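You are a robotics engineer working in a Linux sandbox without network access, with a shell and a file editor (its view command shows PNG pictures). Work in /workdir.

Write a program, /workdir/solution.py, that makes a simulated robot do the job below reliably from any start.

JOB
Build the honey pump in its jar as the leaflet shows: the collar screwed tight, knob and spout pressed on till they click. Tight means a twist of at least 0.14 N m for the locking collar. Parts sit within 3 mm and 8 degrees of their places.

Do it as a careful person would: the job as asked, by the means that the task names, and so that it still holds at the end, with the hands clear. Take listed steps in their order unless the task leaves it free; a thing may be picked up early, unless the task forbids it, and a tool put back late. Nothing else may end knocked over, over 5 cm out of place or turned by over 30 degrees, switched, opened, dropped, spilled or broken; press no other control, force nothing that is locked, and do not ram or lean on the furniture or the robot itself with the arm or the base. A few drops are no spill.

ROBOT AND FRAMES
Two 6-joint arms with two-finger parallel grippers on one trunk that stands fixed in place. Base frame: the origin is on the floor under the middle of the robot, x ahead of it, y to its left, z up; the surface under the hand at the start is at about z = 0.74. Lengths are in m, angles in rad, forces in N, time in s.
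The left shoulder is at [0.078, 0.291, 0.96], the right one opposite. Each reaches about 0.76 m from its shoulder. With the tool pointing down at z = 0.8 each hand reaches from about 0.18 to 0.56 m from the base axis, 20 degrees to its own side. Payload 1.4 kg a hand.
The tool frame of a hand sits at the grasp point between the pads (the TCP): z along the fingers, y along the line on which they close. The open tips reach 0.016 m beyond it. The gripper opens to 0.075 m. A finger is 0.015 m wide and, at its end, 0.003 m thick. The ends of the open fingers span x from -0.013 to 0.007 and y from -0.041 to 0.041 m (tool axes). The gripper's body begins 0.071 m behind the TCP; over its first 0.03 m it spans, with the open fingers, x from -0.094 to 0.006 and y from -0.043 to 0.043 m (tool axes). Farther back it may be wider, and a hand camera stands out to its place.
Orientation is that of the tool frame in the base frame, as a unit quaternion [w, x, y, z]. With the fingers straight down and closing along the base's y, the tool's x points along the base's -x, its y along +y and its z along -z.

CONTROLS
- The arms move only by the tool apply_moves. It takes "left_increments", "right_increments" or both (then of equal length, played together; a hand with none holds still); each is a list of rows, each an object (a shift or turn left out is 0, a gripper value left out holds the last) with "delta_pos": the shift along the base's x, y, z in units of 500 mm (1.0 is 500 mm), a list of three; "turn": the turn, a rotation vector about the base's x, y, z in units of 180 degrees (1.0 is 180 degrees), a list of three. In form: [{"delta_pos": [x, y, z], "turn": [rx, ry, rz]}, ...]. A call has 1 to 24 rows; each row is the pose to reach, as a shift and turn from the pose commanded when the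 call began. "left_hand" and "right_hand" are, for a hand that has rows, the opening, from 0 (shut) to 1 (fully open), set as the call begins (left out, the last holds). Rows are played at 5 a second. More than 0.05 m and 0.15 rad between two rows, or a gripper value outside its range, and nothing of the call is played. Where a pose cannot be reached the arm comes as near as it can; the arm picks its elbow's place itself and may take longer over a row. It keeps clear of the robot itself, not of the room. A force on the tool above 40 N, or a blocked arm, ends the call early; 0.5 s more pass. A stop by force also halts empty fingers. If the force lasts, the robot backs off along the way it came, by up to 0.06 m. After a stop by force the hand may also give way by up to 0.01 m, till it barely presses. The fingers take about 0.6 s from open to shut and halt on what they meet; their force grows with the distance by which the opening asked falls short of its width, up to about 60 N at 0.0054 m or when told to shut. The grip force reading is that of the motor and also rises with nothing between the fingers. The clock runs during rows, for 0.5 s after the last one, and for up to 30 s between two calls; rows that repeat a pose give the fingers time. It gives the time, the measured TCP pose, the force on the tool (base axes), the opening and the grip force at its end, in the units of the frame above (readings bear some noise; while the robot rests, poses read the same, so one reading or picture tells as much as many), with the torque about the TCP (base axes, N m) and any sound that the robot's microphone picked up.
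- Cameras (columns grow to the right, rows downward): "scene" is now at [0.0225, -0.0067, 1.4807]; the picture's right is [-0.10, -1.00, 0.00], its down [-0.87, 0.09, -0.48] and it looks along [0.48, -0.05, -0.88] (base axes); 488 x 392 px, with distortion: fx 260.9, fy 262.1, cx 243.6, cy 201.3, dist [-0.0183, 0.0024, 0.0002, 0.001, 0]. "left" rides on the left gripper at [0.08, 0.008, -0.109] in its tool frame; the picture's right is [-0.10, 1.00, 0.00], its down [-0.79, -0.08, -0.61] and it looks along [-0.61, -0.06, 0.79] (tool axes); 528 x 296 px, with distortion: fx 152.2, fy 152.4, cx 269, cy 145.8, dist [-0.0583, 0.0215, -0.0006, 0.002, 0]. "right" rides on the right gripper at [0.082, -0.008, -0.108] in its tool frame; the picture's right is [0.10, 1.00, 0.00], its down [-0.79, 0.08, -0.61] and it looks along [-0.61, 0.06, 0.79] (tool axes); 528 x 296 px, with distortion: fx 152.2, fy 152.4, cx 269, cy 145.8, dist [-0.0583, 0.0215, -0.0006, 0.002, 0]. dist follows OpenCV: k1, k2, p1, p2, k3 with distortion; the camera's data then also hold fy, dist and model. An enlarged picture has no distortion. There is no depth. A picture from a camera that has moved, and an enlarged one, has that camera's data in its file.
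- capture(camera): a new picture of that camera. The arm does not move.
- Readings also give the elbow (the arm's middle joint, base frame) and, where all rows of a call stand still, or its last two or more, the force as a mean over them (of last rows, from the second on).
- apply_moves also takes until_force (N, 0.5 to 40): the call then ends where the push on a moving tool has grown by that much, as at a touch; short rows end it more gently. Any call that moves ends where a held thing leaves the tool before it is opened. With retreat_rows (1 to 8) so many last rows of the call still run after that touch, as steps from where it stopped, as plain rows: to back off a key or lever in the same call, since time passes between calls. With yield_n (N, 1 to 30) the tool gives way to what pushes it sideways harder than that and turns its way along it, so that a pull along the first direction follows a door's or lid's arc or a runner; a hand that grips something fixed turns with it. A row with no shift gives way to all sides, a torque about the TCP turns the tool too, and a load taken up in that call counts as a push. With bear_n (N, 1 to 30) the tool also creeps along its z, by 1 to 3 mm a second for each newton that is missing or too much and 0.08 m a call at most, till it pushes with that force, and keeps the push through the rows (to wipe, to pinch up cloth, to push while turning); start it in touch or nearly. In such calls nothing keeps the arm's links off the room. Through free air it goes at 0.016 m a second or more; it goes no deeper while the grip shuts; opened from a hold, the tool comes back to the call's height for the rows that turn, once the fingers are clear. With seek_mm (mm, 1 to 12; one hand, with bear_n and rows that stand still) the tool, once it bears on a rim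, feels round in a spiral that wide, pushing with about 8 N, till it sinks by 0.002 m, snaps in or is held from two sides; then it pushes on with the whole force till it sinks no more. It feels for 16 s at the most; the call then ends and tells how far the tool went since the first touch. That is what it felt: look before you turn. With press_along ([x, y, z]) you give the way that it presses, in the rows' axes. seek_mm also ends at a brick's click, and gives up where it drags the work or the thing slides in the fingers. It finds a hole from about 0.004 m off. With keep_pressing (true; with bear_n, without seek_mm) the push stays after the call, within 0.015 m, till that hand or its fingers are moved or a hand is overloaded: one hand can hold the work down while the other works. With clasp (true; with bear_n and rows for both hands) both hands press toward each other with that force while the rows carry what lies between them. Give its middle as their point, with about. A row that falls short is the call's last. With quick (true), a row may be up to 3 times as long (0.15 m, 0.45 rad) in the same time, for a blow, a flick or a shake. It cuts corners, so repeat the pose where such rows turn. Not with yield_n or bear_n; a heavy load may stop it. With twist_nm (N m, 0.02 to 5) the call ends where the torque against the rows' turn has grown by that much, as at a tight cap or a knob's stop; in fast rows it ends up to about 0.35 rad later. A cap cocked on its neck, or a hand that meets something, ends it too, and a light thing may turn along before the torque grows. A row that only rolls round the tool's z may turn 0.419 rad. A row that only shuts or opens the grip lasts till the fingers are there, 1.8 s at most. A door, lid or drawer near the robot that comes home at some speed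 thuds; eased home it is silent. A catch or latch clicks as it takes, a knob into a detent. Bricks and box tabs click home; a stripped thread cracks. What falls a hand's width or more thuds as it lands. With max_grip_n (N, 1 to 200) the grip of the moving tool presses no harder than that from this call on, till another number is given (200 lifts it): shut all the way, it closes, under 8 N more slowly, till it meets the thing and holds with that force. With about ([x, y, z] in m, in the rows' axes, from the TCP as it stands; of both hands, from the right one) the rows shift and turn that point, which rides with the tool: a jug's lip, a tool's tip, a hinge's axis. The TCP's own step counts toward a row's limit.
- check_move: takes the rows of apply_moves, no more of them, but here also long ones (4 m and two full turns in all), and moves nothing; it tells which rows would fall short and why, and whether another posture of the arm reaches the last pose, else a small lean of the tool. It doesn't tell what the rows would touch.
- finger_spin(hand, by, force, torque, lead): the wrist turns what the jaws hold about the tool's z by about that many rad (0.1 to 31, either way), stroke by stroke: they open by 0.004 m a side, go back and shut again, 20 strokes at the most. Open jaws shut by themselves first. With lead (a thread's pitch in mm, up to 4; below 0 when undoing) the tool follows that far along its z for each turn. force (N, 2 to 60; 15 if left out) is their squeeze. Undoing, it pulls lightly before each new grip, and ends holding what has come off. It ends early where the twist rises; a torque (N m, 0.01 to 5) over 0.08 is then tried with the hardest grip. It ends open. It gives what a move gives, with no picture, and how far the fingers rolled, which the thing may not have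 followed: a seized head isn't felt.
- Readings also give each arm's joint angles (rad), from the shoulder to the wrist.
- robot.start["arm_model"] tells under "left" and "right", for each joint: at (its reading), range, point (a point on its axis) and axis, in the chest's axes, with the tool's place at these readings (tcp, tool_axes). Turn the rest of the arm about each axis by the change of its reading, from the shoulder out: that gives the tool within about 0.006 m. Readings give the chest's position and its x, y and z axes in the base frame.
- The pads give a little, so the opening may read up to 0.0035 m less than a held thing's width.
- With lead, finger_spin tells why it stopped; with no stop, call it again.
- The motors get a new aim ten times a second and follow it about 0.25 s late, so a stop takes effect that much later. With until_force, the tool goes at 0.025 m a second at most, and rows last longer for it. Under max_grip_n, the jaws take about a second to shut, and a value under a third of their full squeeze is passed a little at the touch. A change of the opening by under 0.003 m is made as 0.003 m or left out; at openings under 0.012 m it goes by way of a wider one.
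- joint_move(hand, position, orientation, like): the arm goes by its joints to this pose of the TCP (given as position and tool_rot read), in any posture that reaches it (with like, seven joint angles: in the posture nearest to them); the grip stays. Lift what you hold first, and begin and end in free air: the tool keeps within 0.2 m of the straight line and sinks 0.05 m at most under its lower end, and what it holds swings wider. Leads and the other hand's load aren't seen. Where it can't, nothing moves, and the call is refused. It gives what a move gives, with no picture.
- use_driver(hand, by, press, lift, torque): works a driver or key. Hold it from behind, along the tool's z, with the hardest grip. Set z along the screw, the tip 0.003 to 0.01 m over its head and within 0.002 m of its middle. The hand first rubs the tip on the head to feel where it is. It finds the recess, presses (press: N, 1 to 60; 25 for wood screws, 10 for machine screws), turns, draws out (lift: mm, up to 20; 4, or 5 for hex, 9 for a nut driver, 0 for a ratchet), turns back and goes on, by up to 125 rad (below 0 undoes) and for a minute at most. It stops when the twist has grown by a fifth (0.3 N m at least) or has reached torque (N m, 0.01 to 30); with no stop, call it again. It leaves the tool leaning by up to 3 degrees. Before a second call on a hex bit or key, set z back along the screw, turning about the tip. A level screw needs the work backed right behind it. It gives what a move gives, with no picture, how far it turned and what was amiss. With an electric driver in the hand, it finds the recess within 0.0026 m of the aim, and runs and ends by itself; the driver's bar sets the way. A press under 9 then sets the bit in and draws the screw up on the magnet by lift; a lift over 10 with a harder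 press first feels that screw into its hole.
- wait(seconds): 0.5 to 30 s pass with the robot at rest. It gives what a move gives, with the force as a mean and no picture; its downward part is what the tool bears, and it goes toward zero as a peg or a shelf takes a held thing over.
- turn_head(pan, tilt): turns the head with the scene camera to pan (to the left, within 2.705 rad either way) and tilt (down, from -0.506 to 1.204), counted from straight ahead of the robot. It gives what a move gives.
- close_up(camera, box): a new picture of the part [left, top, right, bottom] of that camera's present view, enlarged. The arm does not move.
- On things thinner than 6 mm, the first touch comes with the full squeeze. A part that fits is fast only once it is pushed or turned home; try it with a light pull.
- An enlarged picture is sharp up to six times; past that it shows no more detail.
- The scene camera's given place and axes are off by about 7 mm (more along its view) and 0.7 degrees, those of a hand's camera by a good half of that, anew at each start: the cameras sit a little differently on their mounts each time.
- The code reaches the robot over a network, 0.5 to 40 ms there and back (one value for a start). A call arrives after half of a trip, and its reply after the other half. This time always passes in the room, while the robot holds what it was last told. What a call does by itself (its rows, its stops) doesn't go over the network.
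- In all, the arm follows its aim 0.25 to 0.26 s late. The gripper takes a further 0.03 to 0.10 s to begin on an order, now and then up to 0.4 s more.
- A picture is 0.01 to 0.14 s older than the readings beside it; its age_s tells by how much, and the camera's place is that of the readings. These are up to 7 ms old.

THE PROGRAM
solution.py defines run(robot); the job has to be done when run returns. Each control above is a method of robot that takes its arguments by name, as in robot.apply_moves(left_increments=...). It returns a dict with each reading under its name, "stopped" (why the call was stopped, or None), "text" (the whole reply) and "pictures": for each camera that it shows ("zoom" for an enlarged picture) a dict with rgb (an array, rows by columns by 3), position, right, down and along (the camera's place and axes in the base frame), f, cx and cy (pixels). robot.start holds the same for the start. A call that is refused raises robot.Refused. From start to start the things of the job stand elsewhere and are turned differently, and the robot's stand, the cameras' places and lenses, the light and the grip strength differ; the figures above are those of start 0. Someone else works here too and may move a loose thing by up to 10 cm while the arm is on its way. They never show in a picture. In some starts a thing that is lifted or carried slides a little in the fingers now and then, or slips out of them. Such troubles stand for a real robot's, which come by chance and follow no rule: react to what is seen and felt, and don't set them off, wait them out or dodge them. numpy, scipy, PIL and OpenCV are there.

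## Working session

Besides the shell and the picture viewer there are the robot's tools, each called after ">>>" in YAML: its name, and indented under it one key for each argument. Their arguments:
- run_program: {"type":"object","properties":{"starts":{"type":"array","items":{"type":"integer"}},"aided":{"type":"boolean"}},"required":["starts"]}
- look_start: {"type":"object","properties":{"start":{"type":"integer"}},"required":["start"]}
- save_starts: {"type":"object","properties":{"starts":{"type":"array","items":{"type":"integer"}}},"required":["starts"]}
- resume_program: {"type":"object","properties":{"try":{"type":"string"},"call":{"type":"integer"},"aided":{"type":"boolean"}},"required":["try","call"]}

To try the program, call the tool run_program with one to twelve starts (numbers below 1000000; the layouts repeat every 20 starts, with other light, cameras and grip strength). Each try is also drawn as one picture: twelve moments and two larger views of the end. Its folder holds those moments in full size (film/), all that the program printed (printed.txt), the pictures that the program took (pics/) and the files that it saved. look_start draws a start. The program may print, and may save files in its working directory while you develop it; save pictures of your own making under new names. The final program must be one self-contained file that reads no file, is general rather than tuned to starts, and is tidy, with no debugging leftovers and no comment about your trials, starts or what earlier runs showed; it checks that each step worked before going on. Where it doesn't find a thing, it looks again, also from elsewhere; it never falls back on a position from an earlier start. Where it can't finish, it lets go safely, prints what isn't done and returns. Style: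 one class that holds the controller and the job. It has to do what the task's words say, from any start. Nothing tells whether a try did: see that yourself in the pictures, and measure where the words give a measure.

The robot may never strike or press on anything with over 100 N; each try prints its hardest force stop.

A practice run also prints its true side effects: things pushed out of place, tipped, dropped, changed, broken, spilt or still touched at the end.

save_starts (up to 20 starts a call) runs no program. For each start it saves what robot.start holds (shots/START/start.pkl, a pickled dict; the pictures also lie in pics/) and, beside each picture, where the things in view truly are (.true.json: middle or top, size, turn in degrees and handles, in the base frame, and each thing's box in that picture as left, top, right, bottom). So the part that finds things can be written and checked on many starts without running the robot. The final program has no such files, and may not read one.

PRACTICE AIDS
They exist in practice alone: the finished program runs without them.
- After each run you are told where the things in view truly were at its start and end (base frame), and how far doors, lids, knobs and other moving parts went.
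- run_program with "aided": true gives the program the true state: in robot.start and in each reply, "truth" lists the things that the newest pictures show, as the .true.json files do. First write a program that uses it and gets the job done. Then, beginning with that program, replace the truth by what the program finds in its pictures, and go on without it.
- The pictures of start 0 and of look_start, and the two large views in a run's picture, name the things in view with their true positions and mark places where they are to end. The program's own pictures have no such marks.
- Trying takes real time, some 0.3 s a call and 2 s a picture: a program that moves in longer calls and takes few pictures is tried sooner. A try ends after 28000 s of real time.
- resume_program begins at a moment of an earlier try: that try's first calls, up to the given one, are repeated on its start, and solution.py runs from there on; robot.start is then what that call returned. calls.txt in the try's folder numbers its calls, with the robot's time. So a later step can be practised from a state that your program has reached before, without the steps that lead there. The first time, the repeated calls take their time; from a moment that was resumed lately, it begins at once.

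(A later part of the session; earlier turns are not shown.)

```bash
cd /workdir; ls; wc -l src/*.py dev/*.py
```

```text
__pycache__
build.py
dev
kin0.py
mont.py
old
pics
runs
shots
solution.py
src
start0
tab.py
    95 src/a_head.py
    92 src/b_shapes.py
    76 src/c_parts.py
   304 src/d_vision.py
   190 src/d_wfind.py
   177 src/e_arm.py
    66 src/f_grips.py
   187 src/g_control.py
    99 src/h_look.py
    72 src/i_survey.py
    88 src/j_plan.py
   123 src/k_handle.py
    57 src/l_job.py
  1626 dev/core.py
    21 dev/det.py
    13 dev/det2.py
    17 dev/geo0.py
    73 dev/job.py
    64 dev/kit.py
    51 dev/models0.py
    91 dev/rb.py
    56 dev/shapefit.py
    10 dev/show.py
    14 dev/steps_run.py
    17 dev/survey_run.py
    28 dev/t1.py
    30 dev/t2.py
    24 dev/t3.py
    10 dev/t4.py
     9 dev/t5.py
    31 dev/t6.py
    22 dev/t7.py
    32 dev/t8.py
  3865 total
```

```bash
cd /workdir; cat src/a_head.py src/b_shapes.py src/c_parts.py
```

```text
"""Builds the honey pump in its jar, step by step as the leaflet shows.

All places are held in the kit's frame: its origin is on the board under the middle of the jar,
x points away from the robot and z up. Cameras and parts are placed in it by fitting the outlines
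of their models to the edges in the pictures.
"""
import itertools
from types import SimpleNamespace as Record

import cv2
import numpy as np
from scipy.sparse.csgraph import dijkstra
from scipy.spatial import ConvexHull
from scipy.spatial.transform import Rotation

MM = 0.001
DEG = np.pi / 180
X, Y, Z = np.eye(3)


# ---------------------------------------------------------------- rigid motions
# These take single vectors and poses (4 x 4) as well as stacks of them.

def rot(vectors):
    vectors = np.array(vectors, float)
    return Rotation.from_rotvec(vectors.reshape(-1, 3)).as_matrix().reshape(vectors.shape + (3,))


def rotvec(matrices):
    return Rotation.from_matrix(matrices.reshape(-1, 3, 3)).as_rotvec().reshape(matrices.shape[:-1])


def pose(position=(0, 0, 0), rotation=np.eye(3)):
    frame = np.zeros(np.broadcast_shapes(np.shape(position)[:-1], rotation.shape[:-2]) + (4, 4))
    frame[..., :3, :3], frame[..., :3, 3], frame[..., 3, 3] = rotation, position, 1
    return frame


def spin(axis, angles):
    return pose(rotation=rot(np.multiply.outer(angles, axis)))


def inverse(frame):
    back = frame[..., :3, :3].swapaxes(-1, -2)
    return pose(-(back @ frame[..., :3, 3:])[..., 0], back)


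def carry(frame, points):
    points = np.asarray(points, float)
    shift = frame[..., :3, 3] if points.ndim == 1 else frame[..., None, :3, 3]
    return points @ frame[..., :3, :3].swapaxes(-1, -2) + shift


def twist(first, second):
    """The shift and turn from one pose to another, in the axes of the first."""
    step = inverse(first) @ second
    return np.concatenate([step[..., :3, 3], rotvec(step[..., :3, :3])], -1)


def twisted(frame, step):
    return frame @ pose(step[..., :3], rot(step[..., 3:]))


def between(first, second, share):
    return twisted(first, share * twist(first, second))


def length(vectors):
    return np.linalg.norm(vectors, axis=-1)


def unit(vectors):
    return np.asarray(vectors, float) / (length(vectors)[..., None] + 1e-12)


def angle_between(first, second):
    return np.arccos(np.clip((unit(first) * unit(second)).sum(-1), -1, 1))


def swing(first, second):
    """The shortest rotation that takes one direction to another."""
    axis = np.cross(first, np.add(second, (1e-8, 0.7e-8, 0.4e-8)))
    return rot(unit(1e6 * axis) * angle_between(first, second)[..., None])


def grid(*ranges):
    return np.array(list(itertools.product(*ranges)), float)


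def steps(low, high, step):
    return np.arange(low, high + step / 2, step)


def thinned(count, most):
    return np.unique(np.linspace(0, count - 1, min(count, most)).astype(int))


# ---------------------------------------------------------------- shapes
# A shape has edges, for finding it in pictures, and convex solids, for what it hides
# and touches. An edge sample is a point, a tangent and the radius that rounds it.
# The makers below take millimetres.

def edge(points, radius=0.0, step=2.0):
    points = np.asarray(points, float)
    run = np.r_[0, np.cumsum(length(np.diff(points, axis=0)))]
    marks = np.linspace(0, run[-1], 2 * max(2, round(run[-1] / step)) + 1)
    places = np.transpose([np.interp(marks, run, column) for column in points.T])
    middles = places[1::2] * MM
    return np.c_[middles, unit(np.diff(places[::2], axis=0)), np.full(len(middles), radius * MM)]


def hoop(radius, height, centre=(0, 0), count=72):
    turn = np.linspace(0, 2 * np.pi, count + 1)
    return np.c_[centre[0] + radius * np.cos(turn), centre[1] + radius * np.sin(turn),
                 np.full(count + 1, height)]


def circle(radius, height, centre=(0, 0), rounding=0.0):
    return edge(hoop(radius, height, centre), rounding, min(radius / 4, 2.0))


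def oblong(half_x, half_y, radius, height):
    signs = (1, 1), (-1, 1), (-1, -1), (1, -1)
    arcs = [hoop(radius, height, np.multiply(sign, (half_x - radius, half_y - radius)), 16)[4 * k:4 * k + 5]
            for k, sign in enumerate(signs)]
    return np.vstack(arcs + [arcs[0][:1]])


def faces(points):
    planes = ConvexHull(np.asarray(points, float) * MM).equations
    return planes[np.unique(planes.round(5) + 0.0, axis=0, return_index=True)[1]]


def solid(points, *holes):
    corners = np.asarray(points, float) * MM
    middle = (corners.min(0) + corners.max(0)) / 2
    return Record(planes=faces(points), holes=[faces(hole) for hole in holes], middle=middle,
                  reach=length(corners - middle).max(), corners=corners)


def drum(profile, centre=(0, 0)):
    return np.vstack([hoop(radius, height, centre, 16)[1:] for radius, height in profile])


def shape(*pieces, opaque=True):
    edges = [piece for piece in pieces if isinstance(piece, np.ndarray)]
    solids = [piece for piece in pieces if hasattr(piece, "planes")]
    for piece in pieces:
        if hasattr(piece, "solids"):
            edges.append(piece.edges)
            solids += piece.solids
    corners = np.vstack([piece.corners for piece in solids])
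    middle = (corners.min(0) + corners.max(0)) / 2
    return Record(edges=np.vstack(edges + [np.zeros((0, 7))]), solids=solids, opaque=opaque, corners=corners,
                  middle=middle, reach=length(corners - middle).max())


def cylinder(radius, low, high, centre=(0, 0), bore=0.0, rims=(0, 1)):
    """An upright cylinder or tube; rims tells which of its two ends show as circles."""
    mouths = [circle(bore, (low, high)[end], centre) for end in rims if bore]
    holes = [drum([(bore, low - 1), (bore, high + 1)], centre)] if bore else []
    return shape(edge([(*centre, low), (*centre, high)], radius), *mouths,
                 *[circle(radius, (low, high)[end], centre) for end in rims],
                 solid(drum([(radius, low), (radius, high)], centre), *holes))


def box(xs, ys, zs, step=3.0, holes=(), foot=True):
    corners = grid(xs, ys, zs)
    pairs = [(a, b) for a, b in itertools.combinations(corners, 2)
             if np.sum(a != b) == 1 and (foot or max(a[2], b[2]) > zs[0])]
    return shape(*[edge(pair, 0, step) for pair in pairs], solid(corners, *holes))


def pipe(path, radius):
    path = np.asarray(path, float)
    rods = [a + drum([(radius, 0), (radius, length(b - a))]) @ swing(Z, b - a).T for a, b in zip(path, path[1:])]
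    return shape(edge(path, radius), *map(solid, rods))


def sphere(radius):
    profile = [(radius * np.cos(turn), radius * np.sin(turn)) for turn in np.linspace(-1.4, 1.4, 6)]
    return shape(circle(0.01, 0, rounding=radius), solid(drum(profile)))


def beads(points, radius):
    """Small balls (middle and radius) that stand for a moving thing when its way is checked."""
    return np.c_[points, np.full(len(points), radius)] * MM


# ---------------------------------------------------------------- the kit

BARREL, OUTLET = (0, 20), (0, -26)
BOARD_X, BOARD_Y, BOARD_THICK, TABLE_HEIGHT = (-170, 110), (-270, 270), 14, 0.74
TEES = (-125, 115), (-125, 205)
JAR_FLOOR, JAR_TOP, LID_THICK = 4, 90, 3.6

BOARD = box(BOARD_X, BOARD_Y, (-BOARD_THICK, 0), 6, foot=False)
STANDS = shape(
    cylinder(16.7, 0, 13.8, (-50, 205), 12.4), cylinder(6.7, 0, 13.7, (-50, 125)),
    cylinder(13.8, 0, 16.4, (-80, -216), 8.9), box((-134.5, -123), (-223.8, -208.2), (0, 46.8), foot=False),
    *[cylinder(7.3, 0, 7, tee, rims=(0,)) for tee in TEES],
    *[box(xs, ys, (0, 16.3), foot=False) for xs in ((-56, -24), (24, 56)) for ys in ((-82, -76), (76, 82))],
    *[solid(grid(xs, ys, (0, 16))) for xs in ((-56, -49), (49, 56)) for ys in ((-76, -51), (51, 76))])
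JAR = shape(
    edge(oblong(46, 72.7, 5, JAR_TOP + 0.2), 0, 3), edge(oblong(48, 75, 6, JAR_TOP - 0.3), 0, 3),
    edge([(-48, y, z) for y, z in ((50, 35.2), (50, 68.4), (-50, 68.4), (-50, 35.2), (50, 35.2))], 0, 3),
    *[edge([(x, y, 18), (x, y, 88)], 6, 3) for x, y in grid((-42, 42), (-69, 69))],
    solid(np.vstack([oblong(48, 75, 6, z) for z in (0, JAR_TOP)]), np.vstack([oblong(46, 73, 4, z) for z in (4, 99)])))
TABLE = shape(solid(grid((-235, 450), (-900, 330), (-60, -BOARD_THICK))))
LANDMARKS = "board", "stands", "jar"
# Room that the hands leave alone, for what stands beside and behind the board.
KEEP_OUT = shape(solid(np.vstack([oblong(100, 90, 60, -14), oblong(85, 75, 60, 70), oblong(50, 40, 39, 130)])
                       + (-15, -420, 0)),
                 solid(grid((-200, 150), (-900, -530), (-14, 50))),
                 solid([(x, y, z) for x, z in ((185, -14), (400, -14), (270, 265), (320, 265)) for y in (-170, 215)]))


def body_shape():
    return shape(box((-19, 19), (-41, 41), (0, 7.6)), cylinder(15.8, 7.6, 82, BARREL, 11.9, ()),
                 cylinder(19.2, 82, 85.6, BARREL), cylinder(15.8, 85.6, 112, BARREL, 11.9, (1,)),
                 circle(15.8, 7.6, BARREL), cylinder(12.25, 7.6, 103.7, OUTLET, 9.1))


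def lid_shape():
    holes = (16.9, BARREL), (13.35, OUTLET)
    return shape(box((-48, 48), (-75, 75), (0, LID_THICK), 3, [drum([(r, -1), (r, 5)], at) for r, at in holes]),
                 *[circle(r, z, at) for r, at in holes for z in (0, LID_THICK)],
                 box((33.5, 43), (-24.4, 24.4), (LID_THICK, 28)))


def spring_shape():
    turns = np.linspace(0, 9.5, 300)
    wire = np.c_[10.05 * np.cos(2 * np.pi * turns), 10.05 * np.sin(2 * np.pi * turns),
                 np.interp(turns, (1.05, 8.45), (1.1, 54.1))]
    return shape(edge(wire, 0.9, 4), solid(drum([(11, 0), (11, 55)])), opaque=False)


def knob_shape():
    dome = [(5.5 + 13.6 * np.cos(turn), 10.2 + 13.6 * np.sin(turn)) for turn in np.linspace(0, 1.57, 5)]
    return shape(edge([(0, 0, 0), (0, 0, 10.2)], 19), circle(19, 0), circle(5, 0),
                 circle(5.5, 10.2, rounding=13.6), solid(drum([(19, 0)] + dome), drum([(5, -1), (5, 12)])))


def spout_shape():
    bend = [(-11.6 * (1 - np.cos(turn)), 0, 24.1 + 11.6 * np.sin(turn)) for turn in np.linspace(0, np.pi / 2, 4)]
    path = np.array([(0, 0, 13.4), *bend, (-65.8, 0, 35.7), (-78.5, 0, 18.3)])
    mouth = hoop(5.3, 0) @ swing(Z, path[-1] - path[-2]).T + path[-1]
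    return shape(cylinder(8.35, -14.5, 0, rims=()), circle(7.1, -16), cylinder(12.5, 0, 13.4),
                 pipe(path, 5.3), edge(mouth, 0, 1.5))


SHAPES = {
    "body": body_shape(),
    "ball": sphere(8),
    "spring": spring_shape(),
    "plunger": shape(cylinder(11.25, 0, 13), cylinder(4.85, 13, 83.4, rims=(1,)), circle(3.7, 85),
                     solid(drum([(4.85, 83.4), (3.7, 85)]))),
    "lid": lid_shape(),
    "collar": shape(cylinder(21.15, 0, 23, bore=16.5, rims=(0,)), cylinder(21.15, 23, 26, bore=5.6, rims=(1,))),
    "ring": cylinder(11.8, 0, 11, bore=5.5),
    "knob": knob_shape(),
    "spout": spout_shape(),
}
```

```bash
cd /workdir; cat src/d_vision.py src/d_wfind.py
```

```text
# ---------------------------------------------------------------- seeing
# A node is a pose that a fit may change; a thing is a shape at the end of a chain of nodes.

def node(frame, shift=None, turn=None):
    """A pose, with its uncertainty along and about its own axes (none: it is held fixed)."""
    made = Record(pose=frame.copy(), prior=frame.copy(), weight=None)
    if shift is not None:
        made.weight = np.diag(1 / np.r_[np.ones(3) * shift, np.ones(3) * turn] ** 2)
    return made


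def placed(chain):
    frame = np.eye(4)
    for link in chain:
        frame = frame @ link.pose
    return frame


def thing(name, form, *chain):
    return Record(name=name, shape=form, chain=chain)


def told_camera(picture):
    axes = np.c_[picture["right"], picture["down"], picture["along"]]
    return pose(picture["position"], Rotation.from_matrix(axes).as_matrix())


def zoom_box(lens, point, radius):
    """The box of a camera's picture that holds a ball, which is given in the camera's frame."""
    size = np.array(lens["rgb"].shape[1::-1])
    depth = max(point[2], 0.05)
    slope = np.clip(point[:2] / depth, -1.8, 1.8)
    bulge = np.polyval([lens["dist"][1], lens["dist"][0], 1], slope @ slope) if "dist" in lens else 1
    half = size * np.clip(lens["f"] * radius * length(point) / depth ** 2 / size[1], 1 / 12, 1 / 2)
    middle = np.clip(lens["f"] * bulge * slope + (lens["cx"], lens["cy"]), half, size - half)
    return np.r_[middle - half, middle + half].round().astype(int).tolist()


def make_view(picture):
    rgb = np.ascontiguousarray(picture["rgb"])
    focal = np.array([picture["f"], picture.get("fy", picture["f"])])
    centre = np.array([picture["cx"], picture["cy"]]) - 0.5
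    if picture.get("dist") is not None:
        lens = np.array([[focal[0], 0, centre[0]], [0, focal[1], centre[1]], [0, 0, 1]])
        maps = cv2.initUndistortRectifyMap(lens, np.array(picture["dist"], float), None, lens,
                                           rgb.shape[1::-1], cv2.CV_32FC1)
        rgb = cv2.remap(rgb, *maps, cv2.INTER_CUBIC, borderMode=cv2.BORDER_REPLICATE)
    smooth = cv2.GaussianBlur(rgb.astype(np.float32), (0, 0), 0.6)
    across, down = (cv2.Scharr(smooth, -1, *way, scale=1 / 32) for way in ((1, 0), (0, 1)))
    tensor = np.dstack([(across * across).mean(2), (across * down).mean(2), (down * down).mean(2)])
    tensor /= (cv2.GaussianBlur(smooth.mean(2), (0, 0), 1.5)[..., None] + 25) / 150
    grain = np.sqrt(np.percentile(tensor[..., 0] + tensor[..., 2], 30))
    told = told_camera(picture)
    return Record(rgb=rgb, focal=focal, centre=centre, size=np.array(rgb.shape[1::-1]), tensor=tensor,
                  faint=max(1.5, 2.5 * grain), told=told, chain=(node(told),), things=[])


def project(view, points):
    """Pixels of points that are given in the camera's own frame."""
    return points[..., :2] / np.maximum(points[..., 2:], 1e-4) * view.focal + view.centre


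def span(planes, eye, rays, margin):
    """Where rays from the eye enter and leave a convex solid, in parts of their length."""
    rate = rays @ planes[:, :3].T
    cut = -(planes[:, :3] @ eye + planes[:, 3] + margin) / np.where(np.abs(rate) < 1e-12, 1e-12, rate)
    return np.where(rate < -1e-12, cut, -np.inf).max(1), np.where(rate < -1e-12, np.inf, cut).min(1)


def hidden(eye, points, things, margin=0.3 * MM, start=0.0):
    """Which points the things hide from the eye; the first stretch of each ray may be left out."""
    blocked = np.zeros(len(points), bool)
    for other in (other for other in things if other.shape.opaque):
        back = inverse(placed(other.chain))
        origin = carry(back, eye)
        rays = carry(back, points) - origin
        lengths = (rays * rays).sum(1)
        for piece in other.shape.solids:
            way = piece.middle - origin
            near = np.flatnonzero(~blocked & (way @ way - (rays @ way) ** 2 / lengths < piece.reach ** 2))
            if len(near):
                enter, leave = span(piece.planes, origin, rays[near], margin)
                enter, leave = np.maximum(enter, start / np.sqrt(lengths[near])), np.minimum(leave, 1)
                hit = enter < leave
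                for hole in piece.holes:
                    first, last = span(hole, origin, rays[near], -margin)
                    hit &= (first > enter) | (last < leave)
                blocked[near[hit]] = True
    return blocked


def contour(form, eye):
    """The points and tangents of a shape's outline, seen from a point in its own frame."""
    points, tangents, radii = form.edges[:, :3], form.edges[:, 3:6], form.edges[:, 6:]
    toward = eye - points
    toward -= tangents * (toward * tangents).sum(1, keepdims=True)
    lean = np.minimum(radii / length(toward)[:, None], 1)
    toward = unit(toward)
    middle = points + radii * lean * toward
    aside = radii * np.sqrt(1 - lean ** 2) * np.cross(tangents, toward)
    round_ones = radii[:, 0] > 0
    return np.vstack([middle + aside, (middle - aside)[round_ones]]), np.vstack([tangents, tangents[round_ones]])


def outline(view, item, others):
    """The visible outline of a thing: points in the world, their pixels and normals."""
    camera, frame = placed(view.chain), placed(item.chain)
    points, tangents = contour(item.shape, carry(inverse(frame), camera[:3, 3]))
    points, tangents = carry(frame, points), tangents @ frame[:3, :3].T @ camera[:3, :3]
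    local = carry(inverse(camera), points)
    pixels = project(view, local)
    along = tangents[:, :2] - local[:, :2] * tangents[:, 2:] / np.maximum(local[:, 2:], 1e-4)
    keep = np.flatnonzero((local[:, 2] > 0.02) & (pixels > 3).all(1) & (pixels < view.size - 4).all(1)
                          & (length(along) > 0.25))
    keep = keep[~hidden(camera[:3, 3], points[keep], others, start=50 * MM)]
    return points[keep], pixels[keep], unit(along[keep, ::-1] * (1, -1))


def edge_marks(view, pixels, normals, reach):
    """Along each normal: the places (pixels) and worths (0 to 1) of the picture's edges."""
    steps = np.arange(-reach - 1, reach + 2, dtype=np.float32)
    grid = (pixels[:, None] + steps[:, None] * normals[:, None]).astype(np.float32)
    side = (normals[:, None, ::-1] * (1.3, -1.3)).astype(np.float32)
    tensor = sum(cv2.remap(view.tensor, grid + k * side, None, cv2.INTER_LINEAR) for k in (-1, 0, 1)) / 3
    nx, ny = normals[:, :1], normals[:, 1:]
    power = np.maximum(tensor[..., 0] * nx * nx + 2 * tensor[..., 1] * nx * ny + tensor[..., 2] * ny * ny, 0)
    aligned = power / (tensor[..., 0] + tensor[..., 2] + 1e-6)
    level = np.sqrt(power)
    before, here, after = level[:, :-2], level[:, 1:-1], level[:, 2:]
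    worth = np.clip(1 - view.faint / (here + 1e-6), 0, 1) * np.clip(4 * aligned[:, 1:-1] - 2.6, 0, 1)
    worth *= (here >= before) & (here > after)
    places = steps[1:-1] + np.clip((before - after) / (2 * (before - 2 * here + after) - 1e-6), -0.5, 0.5)
    best = np.argsort(-worth / (1 + np.abs(places) / reach), axis=1)[:, :6]
    return np.take_along_axis(places, best, 1), np.take_along_axis(worth, best, 1)


def gather(views, free, slack, names):
    """For every outline point: how the free nodes move it, and the edges that lie near it."""
    rows = []
    for view in views:
        camera = placed(view.chain)
        for item in view.things:
            moved = [(link, chain[:k + 1], sign) for chain, sign in ((item.chain, 1), (view.chain, -1))
                     for k, link in enumerate(chain) if id(link) in free
                     and not any(link is other for other in (view.chain if sign > 0 else item.chain))]
            if not moved or not len(item.shape.edges) or (names and item.name not in names):
                continue
            points, pixels, normals = outline(view, item, view.things)
            if len(points) < 4:
                continue
            local = carry(inverse(camera), points)
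            scaled = normals * view.focal / local[:, 2:]
            pull = np.c_[scaled, -(scaled * local[:, :2]).sum(1) / local[:, 2]] @ camera[:3, :3].T
            slopes = np.zeros((len(points), 6 * len(free)))
            for link, chain, sign in moved:
                frame = placed(chain)
                way = sign * pull @ frame[:3, :3]
                column = 6 * free[id(link)]
                slopes[:, column:column + 6] = np.c_[way, np.cross(carry(inverse(frame), points), way)]
            spread = np.clip(slack * view.focal[0] / local[:, 2], 0.8, 14)
            places, worths = edge_marks(view, pixels, normals, int(2 * spread.max()) + 3)
            rows.append((slopes, places, worths, spread, np.full(len(points), min(1, 60 / len(points)) ** 0.5)))
    return [np.concatenate(column) for column in zip(*rows)]


def fit(views, nodes, slacks=(2 * MM, 0.7 * MM, 0), names=None, hold=None):
    """Moves the nodes till the outlines lie on the pictures' edges; gives the information matrix."""
    free = {id(link): k for k, link in enumerate(nodes)}
    prior = np.zeros((6 * len(nodes),) * 2)
    for k, link in enumerate(nodes):
        prior[6 * k:6 * k + 6, 6 * k:6 * k + 6] = link.weight
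    information = prior
    for slack in slacks:
        found = gather(views, free, slack, names)
        if not found:
            break
        slopes, places, worths, spread, share = found
        home = np.concatenate([twist(link.pose, link.prior) for link in nodes])
        step = np.zeros(len(home))
        for narrowing in (1, 1, 0.8, 0.8, 0.6, 0.6, 0.5, 0.5):
            width = np.maximum(spread * narrowing, 0.8)
            belief = worths * np.exp(-0.5 * ((places - (slopes @ step)[:, None]) / width[:, None]) ** 2)
            total = belief.sum(1)
            weights = share * total / (total + 0.15) / (1.5 * width) ** 2
            information = prior + (slopes.T * weights) @ slopes
            aim = (belief * places).sum(1) / (total + 1e-9)
            step = np.linalg.solve(information, prior @ home + slopes.T @ (weights * aim))
        for k, link in enumerate(nodes):
            link.pose = twisted(link.pose, step[6 * k:6 * k + 6])
        if hold:
            hold()
    return information - prior


def agreement(views, name, tolerance=1.2):
    """The part of a thing's visible outline that lies on edges, and the number of its points."""
    hits = []
    for view in views:
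        for item in view.things:
            if item.name == name:
                _, pixels, normals = outline(view, item, view.things)
                if len(pixels):
                    places, worths = edge_marks(view, pixels, normals, 3)
                    hits.append((np.minimum(2 * worths, 1) * np.exp(-0.5 * (places / tolerance) ** 2)).max(1))
    hits = np.concatenate(hits + [[]])
    return (hits.mean() if len(hits) else 0.0), len(hits)


def edge_distances(view, ignored=False):
    """For each of eight directions, every pixel's distance to the nearest edge that faces it."""
    xx, xy, yy = np.moveaxis(view.tensor, 2, 0)
    level, facing = np.sqrt(xx + yy), 0.5 * np.arctan2(2 * xy, xx - yy)
    columns, rows = np.meshgrid(*[np.arange(n, dtype=np.float32) for n in view.size])
    ridge = (level > 1.8 * view.faint) > ignored
    for sign in (-1, 1):
        ridge &= level >= cv2.remap(level, columns + sign * np.cos(facing), rows + sign * np.sin(facing),
                                    cv2.INTER_LINEAR)
    return np.array([cv2.distanceTransform((~ridge | (np.cos(2 * facing - k * np.pi / 4) < 0.77)).astype(np.uint8),
                                           cv2.DIST_L2, 3) for k in range(8)])


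def look_up(maps, pixels, normals):
    """The values of eight maps, one for each direction, at outline pixels (0 outside of the picture)."""
    bins = np.round(np.arctan2(normals[..., 1], normals[..., 0]) * (8 / np.pi)).astype(int) % 8
    size = maps.shape[:0:-1]
    spots = np.clip(pixels + 0.5, -1, size).astype(int)
    inside = (spots.min(-1) > 0) & (spots[..., 0] < size[0]) & (spots[..., 1] < size[1])
    return inside * maps[bins, inside * spots[..., 1], inside * spots[..., 0]]


def try_motions(view, motions, tolerance, names=None, most=120):
    """Scores motions of the named things, given in the world, by how their outlines meet edges."""
    found = [outline(view, item, view.things) for item in view.things
             if len(item.shape.edges) and (not names or item.name in names)]
    found = [[column[thinned(len(column), most)] for column in columns] for columns in found]
    points, _, normals = map(np.concatenate, zip(*found))
    motions = inverse(placed(view.chain)) @ motions
    local = points @ motions[:, :3, :3].transpose(0, 2, 1) + motions[:, None, :3, 3]
    closeness = 1 / (1 + (edge_distances(view) / tolerance) ** 2)
    return look_up(closeness, project(view, local), normals).sum(1) / (len(points) + 1)


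def clearance(frames, balls, things, enough=30 * MM):
    """For each frame: the least gap between the beads that it carries and the things."""
    points = carry(frames, balls[:, :3]).reshape(-1, 3)
    radii = np.resize(balls[:, 3], len(points))
    gaps = np.full(len(points), enough)
    for item in things:
        frame = placed(item.chain)
        extent, near = carry(frame, item.shape.corners), np.arange(len(points))
        for k in 2, 1, 0:
            beyond = np.abs(points[near, k] - (extent[:, k].min() + extent[:, k].max()) / 2) - np.ptp(extent[:, k]) / 2
            near = near[beyond < radii[near] + enough]
        local = carry(inverse(frame), points[near])
        for piece in item.shape.solids:
            close = length(local - piece.middle) < piece.reach + radii[near] + enough
            spots, chosen = np.c_[local[close], np.ones(close.sum())], near[close]
            gap = (spots @ piece.planes.T).max(1)
            for hole in piece.holes:
                gap = np.maximum(gap, -(spots @ hole.T).max(1))
            gaps[chosen] = np.minimum(gaps[chosen], gap - radii[chosen])
    return gaps.reshape(frames.shape[:-2] + (len(balls),)).min(-1)


def colours(view, points):
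    """The picture's colours at points in the world (black outside of it)."""
    pixels = project(view, carry(inverse(placed(view.chain)), points.reshape(-1, 3))).astype(np.float32)
    return cv2.remap(view.rgb, pixels.reshape(len(points), -1, 2), None, cv2.INTER_LINEAR).reshape(points.shape)


def board_guesses(view):
    """Poses of the kit, in the frame of the view, at which the board covers the most blue."""
    cell, height = 5 * MM, TABLE_HEIGHT + BOARD_THICK * MM
    xs, ys = steps(-0.1, 1.1, cell), steps(-0.8, 0.8, cell)
    red, green, blue = colours(view, grid(xs, ys, [height]).reshape(len(xs), len(ys), 3)).astype(np.float32).T
    bluish = (((blue - red) > 0.12 * (red + green + blue + 30)) & (blue > green)).T.astype(np.float32) - 0.25
    offsets = grid(steps(-0.34, 0.34, cell), steps(-0.34, 0.34, cell), [0])
    found = []
    for yaw in steps(-45, 45, 3) * DEG:
        x, y, _ = (offsets @ rot(yaw * Z)).T / MM
        inside = (x > BOARD_X[0]) & (x < BOARD_X[1]) & (y > BOARD_Y[0]) & (y < BOARD_Y[1])
        cover = cv2.filter2D(bluish, -1, inside.reshape(137, 137).astype(np.float32) / inside.sum())
        row, column = np.unravel_index(cover.argmax(), cover.shape)
        found.append((cover.max(), pose((xs[row], ys[column], height), rot(yaw * Z))))
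    return [frame for cover, frame in sorted(found, key=lambda item: -item[0])[:3] if cover > 0.1]


def lock_on(views, link, motions, slack):
    """Places a camera's node from afar: tries its motions, and refines the best few by the kit's edges."""
    start, best = link.pose, (-1.0, link.pose)
    scores = sum(try_motions(view, start @ inverse(start @ motions), 2.5, LANDMARKS) for view in views)
    for k in np.argsort(-scores)[:4]:
        link.pose = start @ motions[k]
        fit(views, [link], slack * np.array([1, 0.6, 0.35, 0.2, 0]), LANDMARKS)
        best = max(best, (kit_agreement(views), link.pose), key=lambda item: item[0])
    link.pose = best[1]
    return best[0]


def kit_agreement(views):
    shares, counts = np.transpose([agreement(views, name) for name in LANDMARKS])
    return shares @ np.minimum(counts, 60) / max(np.minimum(counts, 60).sum(), 100)


# ---------------------------------------------------------------- finding loose parts

SEARCH_AREA = grid(steps(-230, 230, 5), steps(-340, 330, 5), [0]) * MM
SEARCH_AREA = SEARCH_AREA[clearance(pose(SEARCH_AREA), beads([Z], 8), [thing("room", KEEP_OUT)]) > 0]


def ground(points):
    """The height of the board or the table under points."""
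    x, y = points[..., 0] / MM, points[..., 1] / MM
    return -BOARD_THICK * MM * ((np.abs(x - np.mean(BOARD_X)) > np.ptp(BOARD_X) / 2 - 2) | (np.abs(y) > BOARD_Y[1] - 2))


def headroom(form, frames):
    """How far a shape in these poses is above the board, and how far above the table beside it."""
    points = np.vstack([form.edges[form.edges[:, 6] == 0, :3], form.corners])
    points = carry(frames.astype(np.float32), points[thinned(len(points), 173)]).astype(np.float32)
    floor = ground(points)
    return np.array([np.where(side, points[..., 2] - floor, 1).min(-1) for side in (floor == 0, floor < 0)])


def leveller(part, frames):
    """The turns that bring a part from these poses to the nearest way in which it lies on a flat top."""
    up = frames[..., 2, :3]
    if part.round:
        nearest = part.ups[np.abs(np.arccos(up[..., 2:].clip(-1, 1)) - np.arccos(part.ups[:, 2])).argmin(-1)]
        nearest = nearest * Z + unit(up * (1, 1, 0)) * nearest[..., :1]
    else:
        nearest = part.ups[(up @ part.ups.T).argmax(-1)]
    return pose(part.shape.middle, swing(up, nearest)) @ pose(-part.shape.middle)


def steadiness(part, frames):
    """1 for poses in which a part lies flat or leans across the board's edge, 0 for those in which it can't rest."""
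    room = np.abs(headroom(part.shape, frames))
    lean = length(rotvec(leveller(part, frames)[..., :3, :3]))
    return 1 / (1 + np.minimum(room.max(0) / (3 * MM), lean / (5 * DEG) + room.min(0) / (3 * MM)) ** 2)


def lay_flat(part, frames):
    frames = frames @ inverse(leveller(part, frames))
    frames[..., 2, 3] -= headroom(part.shape, frames).min(0)
    return frames


def sketches(form, count=40):
    """A shape's visible outline, thinned out, from each of many sides."""
    if not hasattr(form, "sides"):
        height, turn = np.linspace(-0.995, 0.995, 200), 2.39996 * np.arange(200)
        form.sides = np.c_[np.sqrt(1 - height ** 2)[:, None] * np.c_[np.cos(turn), np.sin(turn)], height]
        form.sketches = []
        for eye in form.middle + 0.45 * form.sides:
            points, tangents = contour(form, eye)
            seen = np.flatnonzero(~hidden(eye, points, [thing("", form)]))
            form.sketches.append(np.c_[points, tangents][seen[np.linspace(0, len(seen) - 1, count).astype(int)]])
        form.sketches = np.array(form.sketches, np.float32)
    return form.sides, form.sketches


def tints(view):
    """Where the picture is red, where yellow and where neither of these nor green."""
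    red, green, blue = np.moveaxis(cv2.GaussianBlur(view.rgb, (0, 0), 1).astype(np.float32) + 8, 2, 0)
    masks = {"red": (red > 1.9 * green) & (red > 1.9 * blue), "yellow": (green > 1.6 * blue) & (red > 0.9 * green)}
    masks["plain"] = ~(masks["red"] | masks["yellow"] | (green > 1.15 * np.maximum(red, blue)))
    return masks


def clues(view):
    """What a view shows beyond the things that are known: its other edges, and how far each pixel sees."""
    back, shape_of = inverse(placed(view.chain)), view.size[::-1]
    depth, explained = np.full(shape_of, 9, np.float32), np.zeros(shape_of, np.uint8)
    scale = view.focal[0] * MM / length(back[:3, 3])
    for item in view.things:
        _, pixels, normals = outline(view, item, view.things)
        for pixel, along in zip(pixels, normals[:, ::-1] * (3.5, -3.5) * scale):
            cv2.line(explained, *np.int32([pixel - along, pixel + along]).tolist(), 1, 3)
        for piece in item.shape.solids if item.name not in ("board", "table", "room") else ():
            corners = carry(back @ placed(item.chain), piece.corners)
            hull = cv2.convexHull(np.int32(project(view, corners[corners[:, 2] > 0.03]).clip(-3000, 3000)))
            if hull is not None and (piece.reach > 12 * MM or item.name != "stands"):
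                cover = cv2.fillConvexPoly(np.zeros(shape_of, np.uint8), hull, 1) > 0
                depth[cover] = np.minimum(depth[cover], corners[:, 2].mean())
                explained[cover] |= item.name != "jar"
    distances = edge_distances(view, explained > 0)
    return Record(view=view, back=back, depth=depth, scale=scale, distances=distances, tints=tints(view),
                  covered=cv2.erode(np.uint8(depth < 9), np.ones((3, 3))) > 0)


def evidence(clue, tint, tolerance):
    """Eight maps of how much an outline pixel speaks for a part of this tint."""
    blur = max(tolerance * clue.scale, 1.0)
    close = 1 / (1 + (clue.distances / np.float32(blur)) ** 2)
    tinted = cv2.dilate(np.uint8(clue.tints[tint]), np.ones((2 * int(blur) + 3,) * 2)) > 0
    worth = np.where(tinted, close - 0.5 * close.mean(0) + (-0.2 if tint == "plain" else 0.1), -0.25)
    return worth * ~clue.covered


def weigh(form, frames, clue, maps):
    """How much a view speaks for each of these poses of a shape."""
    frames = (clue.back @ frames).astype(np.float32)
    middles = carry(frames, form.middle)
    off = np.abs(project(clue.view, middles) - clue.view.size / 2) - clue.view.size / 2
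    seen = np.flatnonzero(off.max(1) < form.reach / MM * clue.scale / 2)
    sides, library = sketches(form)
    sketch = library[(-(middles[seen, None] @ frames[seen, :3, :3])[:, 0] @ sides.T).argmax(1)]
    turned = frames[seen, :3, :3].swapaxes(1, 2)
    local, tangents = sketch[..., :3] @ turned + frames[seen, None, :3, 3], sketch[..., 3:] @ turned
    along = tangents[..., :2] - local[..., :2] * (tangents[..., 2:] / local[..., 2:])
    scores = np.zeros(len(frames))
    scores[seen] = look_up(maps, project(clue.view, local), along[..., ::-1] * np.float32((1, -1))).mean(1)
    return scores


def busy_places(found, tint, area):
    """The places on the board and around it at which nearly all views show something of this tint."""
    places = area + np.outer(ground(area) + 10 * MM, Z)
    votes = np.zeros((2, len(places)))
    for clue in found:
        size = 2 * int(12 * clue.scale) + 1
        marks = (clue.distances.min(0) < 1) & (cv2.dilate(np.uint8(clue.tints[tint]), np.ones((3, 3))) > 0)
        busy = cv2.blur(np.float32(marks), (size, size)) * size > 0.8
        states = np.broadcast_to(np.where(clue.covered, 0, 2 - busy), (8,) + busy.shape)
        state = look_up(states, project(clue.view, carry(clue.back, places)), places)
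        votes += state == 1, state == 2
    return places[votes[0] > 3 * votes[1]]


def likely_poses(part, found, chance, area=SEARCH_AREA):
    """A few poses of a part that the views speak for, bred from random ones on the ground."""
    places, form, count = busy_places(found, part.tint, area), part.shape, part.tries
    if not len(places):
        return []
    places = chance.choice(places, count) + chance.normal(0, 3 * MM, (count, 3))
    at_edge = np.ptp(ground(places[:, None] + hoop(form.reach, 0, count=8)), axis=1) > 0
    leans = chance.normal(0, 0.35, (count, 3)) * np.outer(chance.random(count) < 0.05 + 0.5 * at_edge, (1, 1, 0))
    frames = (pose(places, rot(leans)) @ spin(Z, chance.uniform(0, 2 * np.pi, count))
              @ pose(rotation=swing(chance.choice(part.ups, count), Z))
              @ chance.choice(part.symmetries, count) @ pose(-form.middle))
    frames[:, 2, 3] -= headroom(form, frames).min(0)
    for tolerance in 3 + form.reach / 0.025, 4, 3.2, 2.5, 2, 1.5, 1.2:
        scores = sum(weigh(form, frames, clue, evidence(clue, part.tint, tolerance)) for clue in found)
        order = np.argsort(-scores)[:2000]
        frames = frames[order]
        frames = frames[np.argsort(-scores[order] * (tolerance + steadiness(part, frames)))]
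        kinds = np.c_[carry(frames, form.middle)[:, :2] / 0.01, frames[:, :3, 2] / 0.4, frames[:, :3, 1] / 0.4]
        kinds = kinds[:, :5 if part.round else 8].round()
        best = frames[np.sort(np.unique(kinds, axis=0, return_index=True)[1])[:int(12 * tolerance ** 2)]]
        spread = 0.5 * tolerance * MM * np.array([1, 1, 1] + [2 / form.reach] * 2 + [(2 + 9 * part.round) / form.reach])
        changes = chance.normal(0, spread * chance.uniform(0.3, 1.5, (4000, 1)))
        frames = twisted(np.resize(best, (4000, 4, 4)) @ pose(form.middle), changes) @ pose(-form.middle)
        frames[:2000] = lay_flat(part, frames[:2000])
        frames[2000:3600, 2, 3] -= headroom(form, frames[2000:3600]).min(0)
        frames[-len(best):] = best
    return best[:4]


def fit_part(part, link, views, slacks=(1.5 * MM, 0.8 * MM, 0)):
    """Fits a loose part to the views; one that lies nearly flat is taken to lie flat."""
    def hold():
        flat = lay_flat(part, link.pose)
        if length(twist(flat, link.pose) / np.repeat([4 * MM, 0.2 * MM / part.shape.reach + 6 * DEG], 3)) < 1:
            link.pose = flat
    return fit(views, [link], slacks, [part.name], hold)


def showing(views, part, *chain):
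    """The same views, with a part taken to be at the end of this chain, or with none, left out."""
    added = [thing(part.name, part.shape, *chain)] if chain else []
    return [Record(**{**vars(view), "things": [item for item in view.things if item.name != part.name] + added})
            for view in views]


def support(part, frame, clue):
    return weigh(part.shape, frame[None], clue, evidence(clue, part.tint, 1.2))[0]


def best_fit(part, frames, found):
    """The best fitting node for a part from these poses on, and how much views from several places speak for it."""
    best = 0.0, None
    for frame in frames:
        link = node(frame, 3 * MM, 5 * DEG)
        fit_part(part, link, showing([clue.view for clue in found], part, link))
        places = {}
        for clue in found:
            places.setdefault(id(clue.view.chain[0]), []).append(support(part, link.pose, clue))
        scores = np.sort([max(each, key=abs) for each in places.values()])
        score = (scores.sum() - 0.5 * scores[-1]) * (0.6 + 0.4 * steadiness(part, link.pose))
        best = max(best, (score, link), key=lambda item: item[0])
    return best
```

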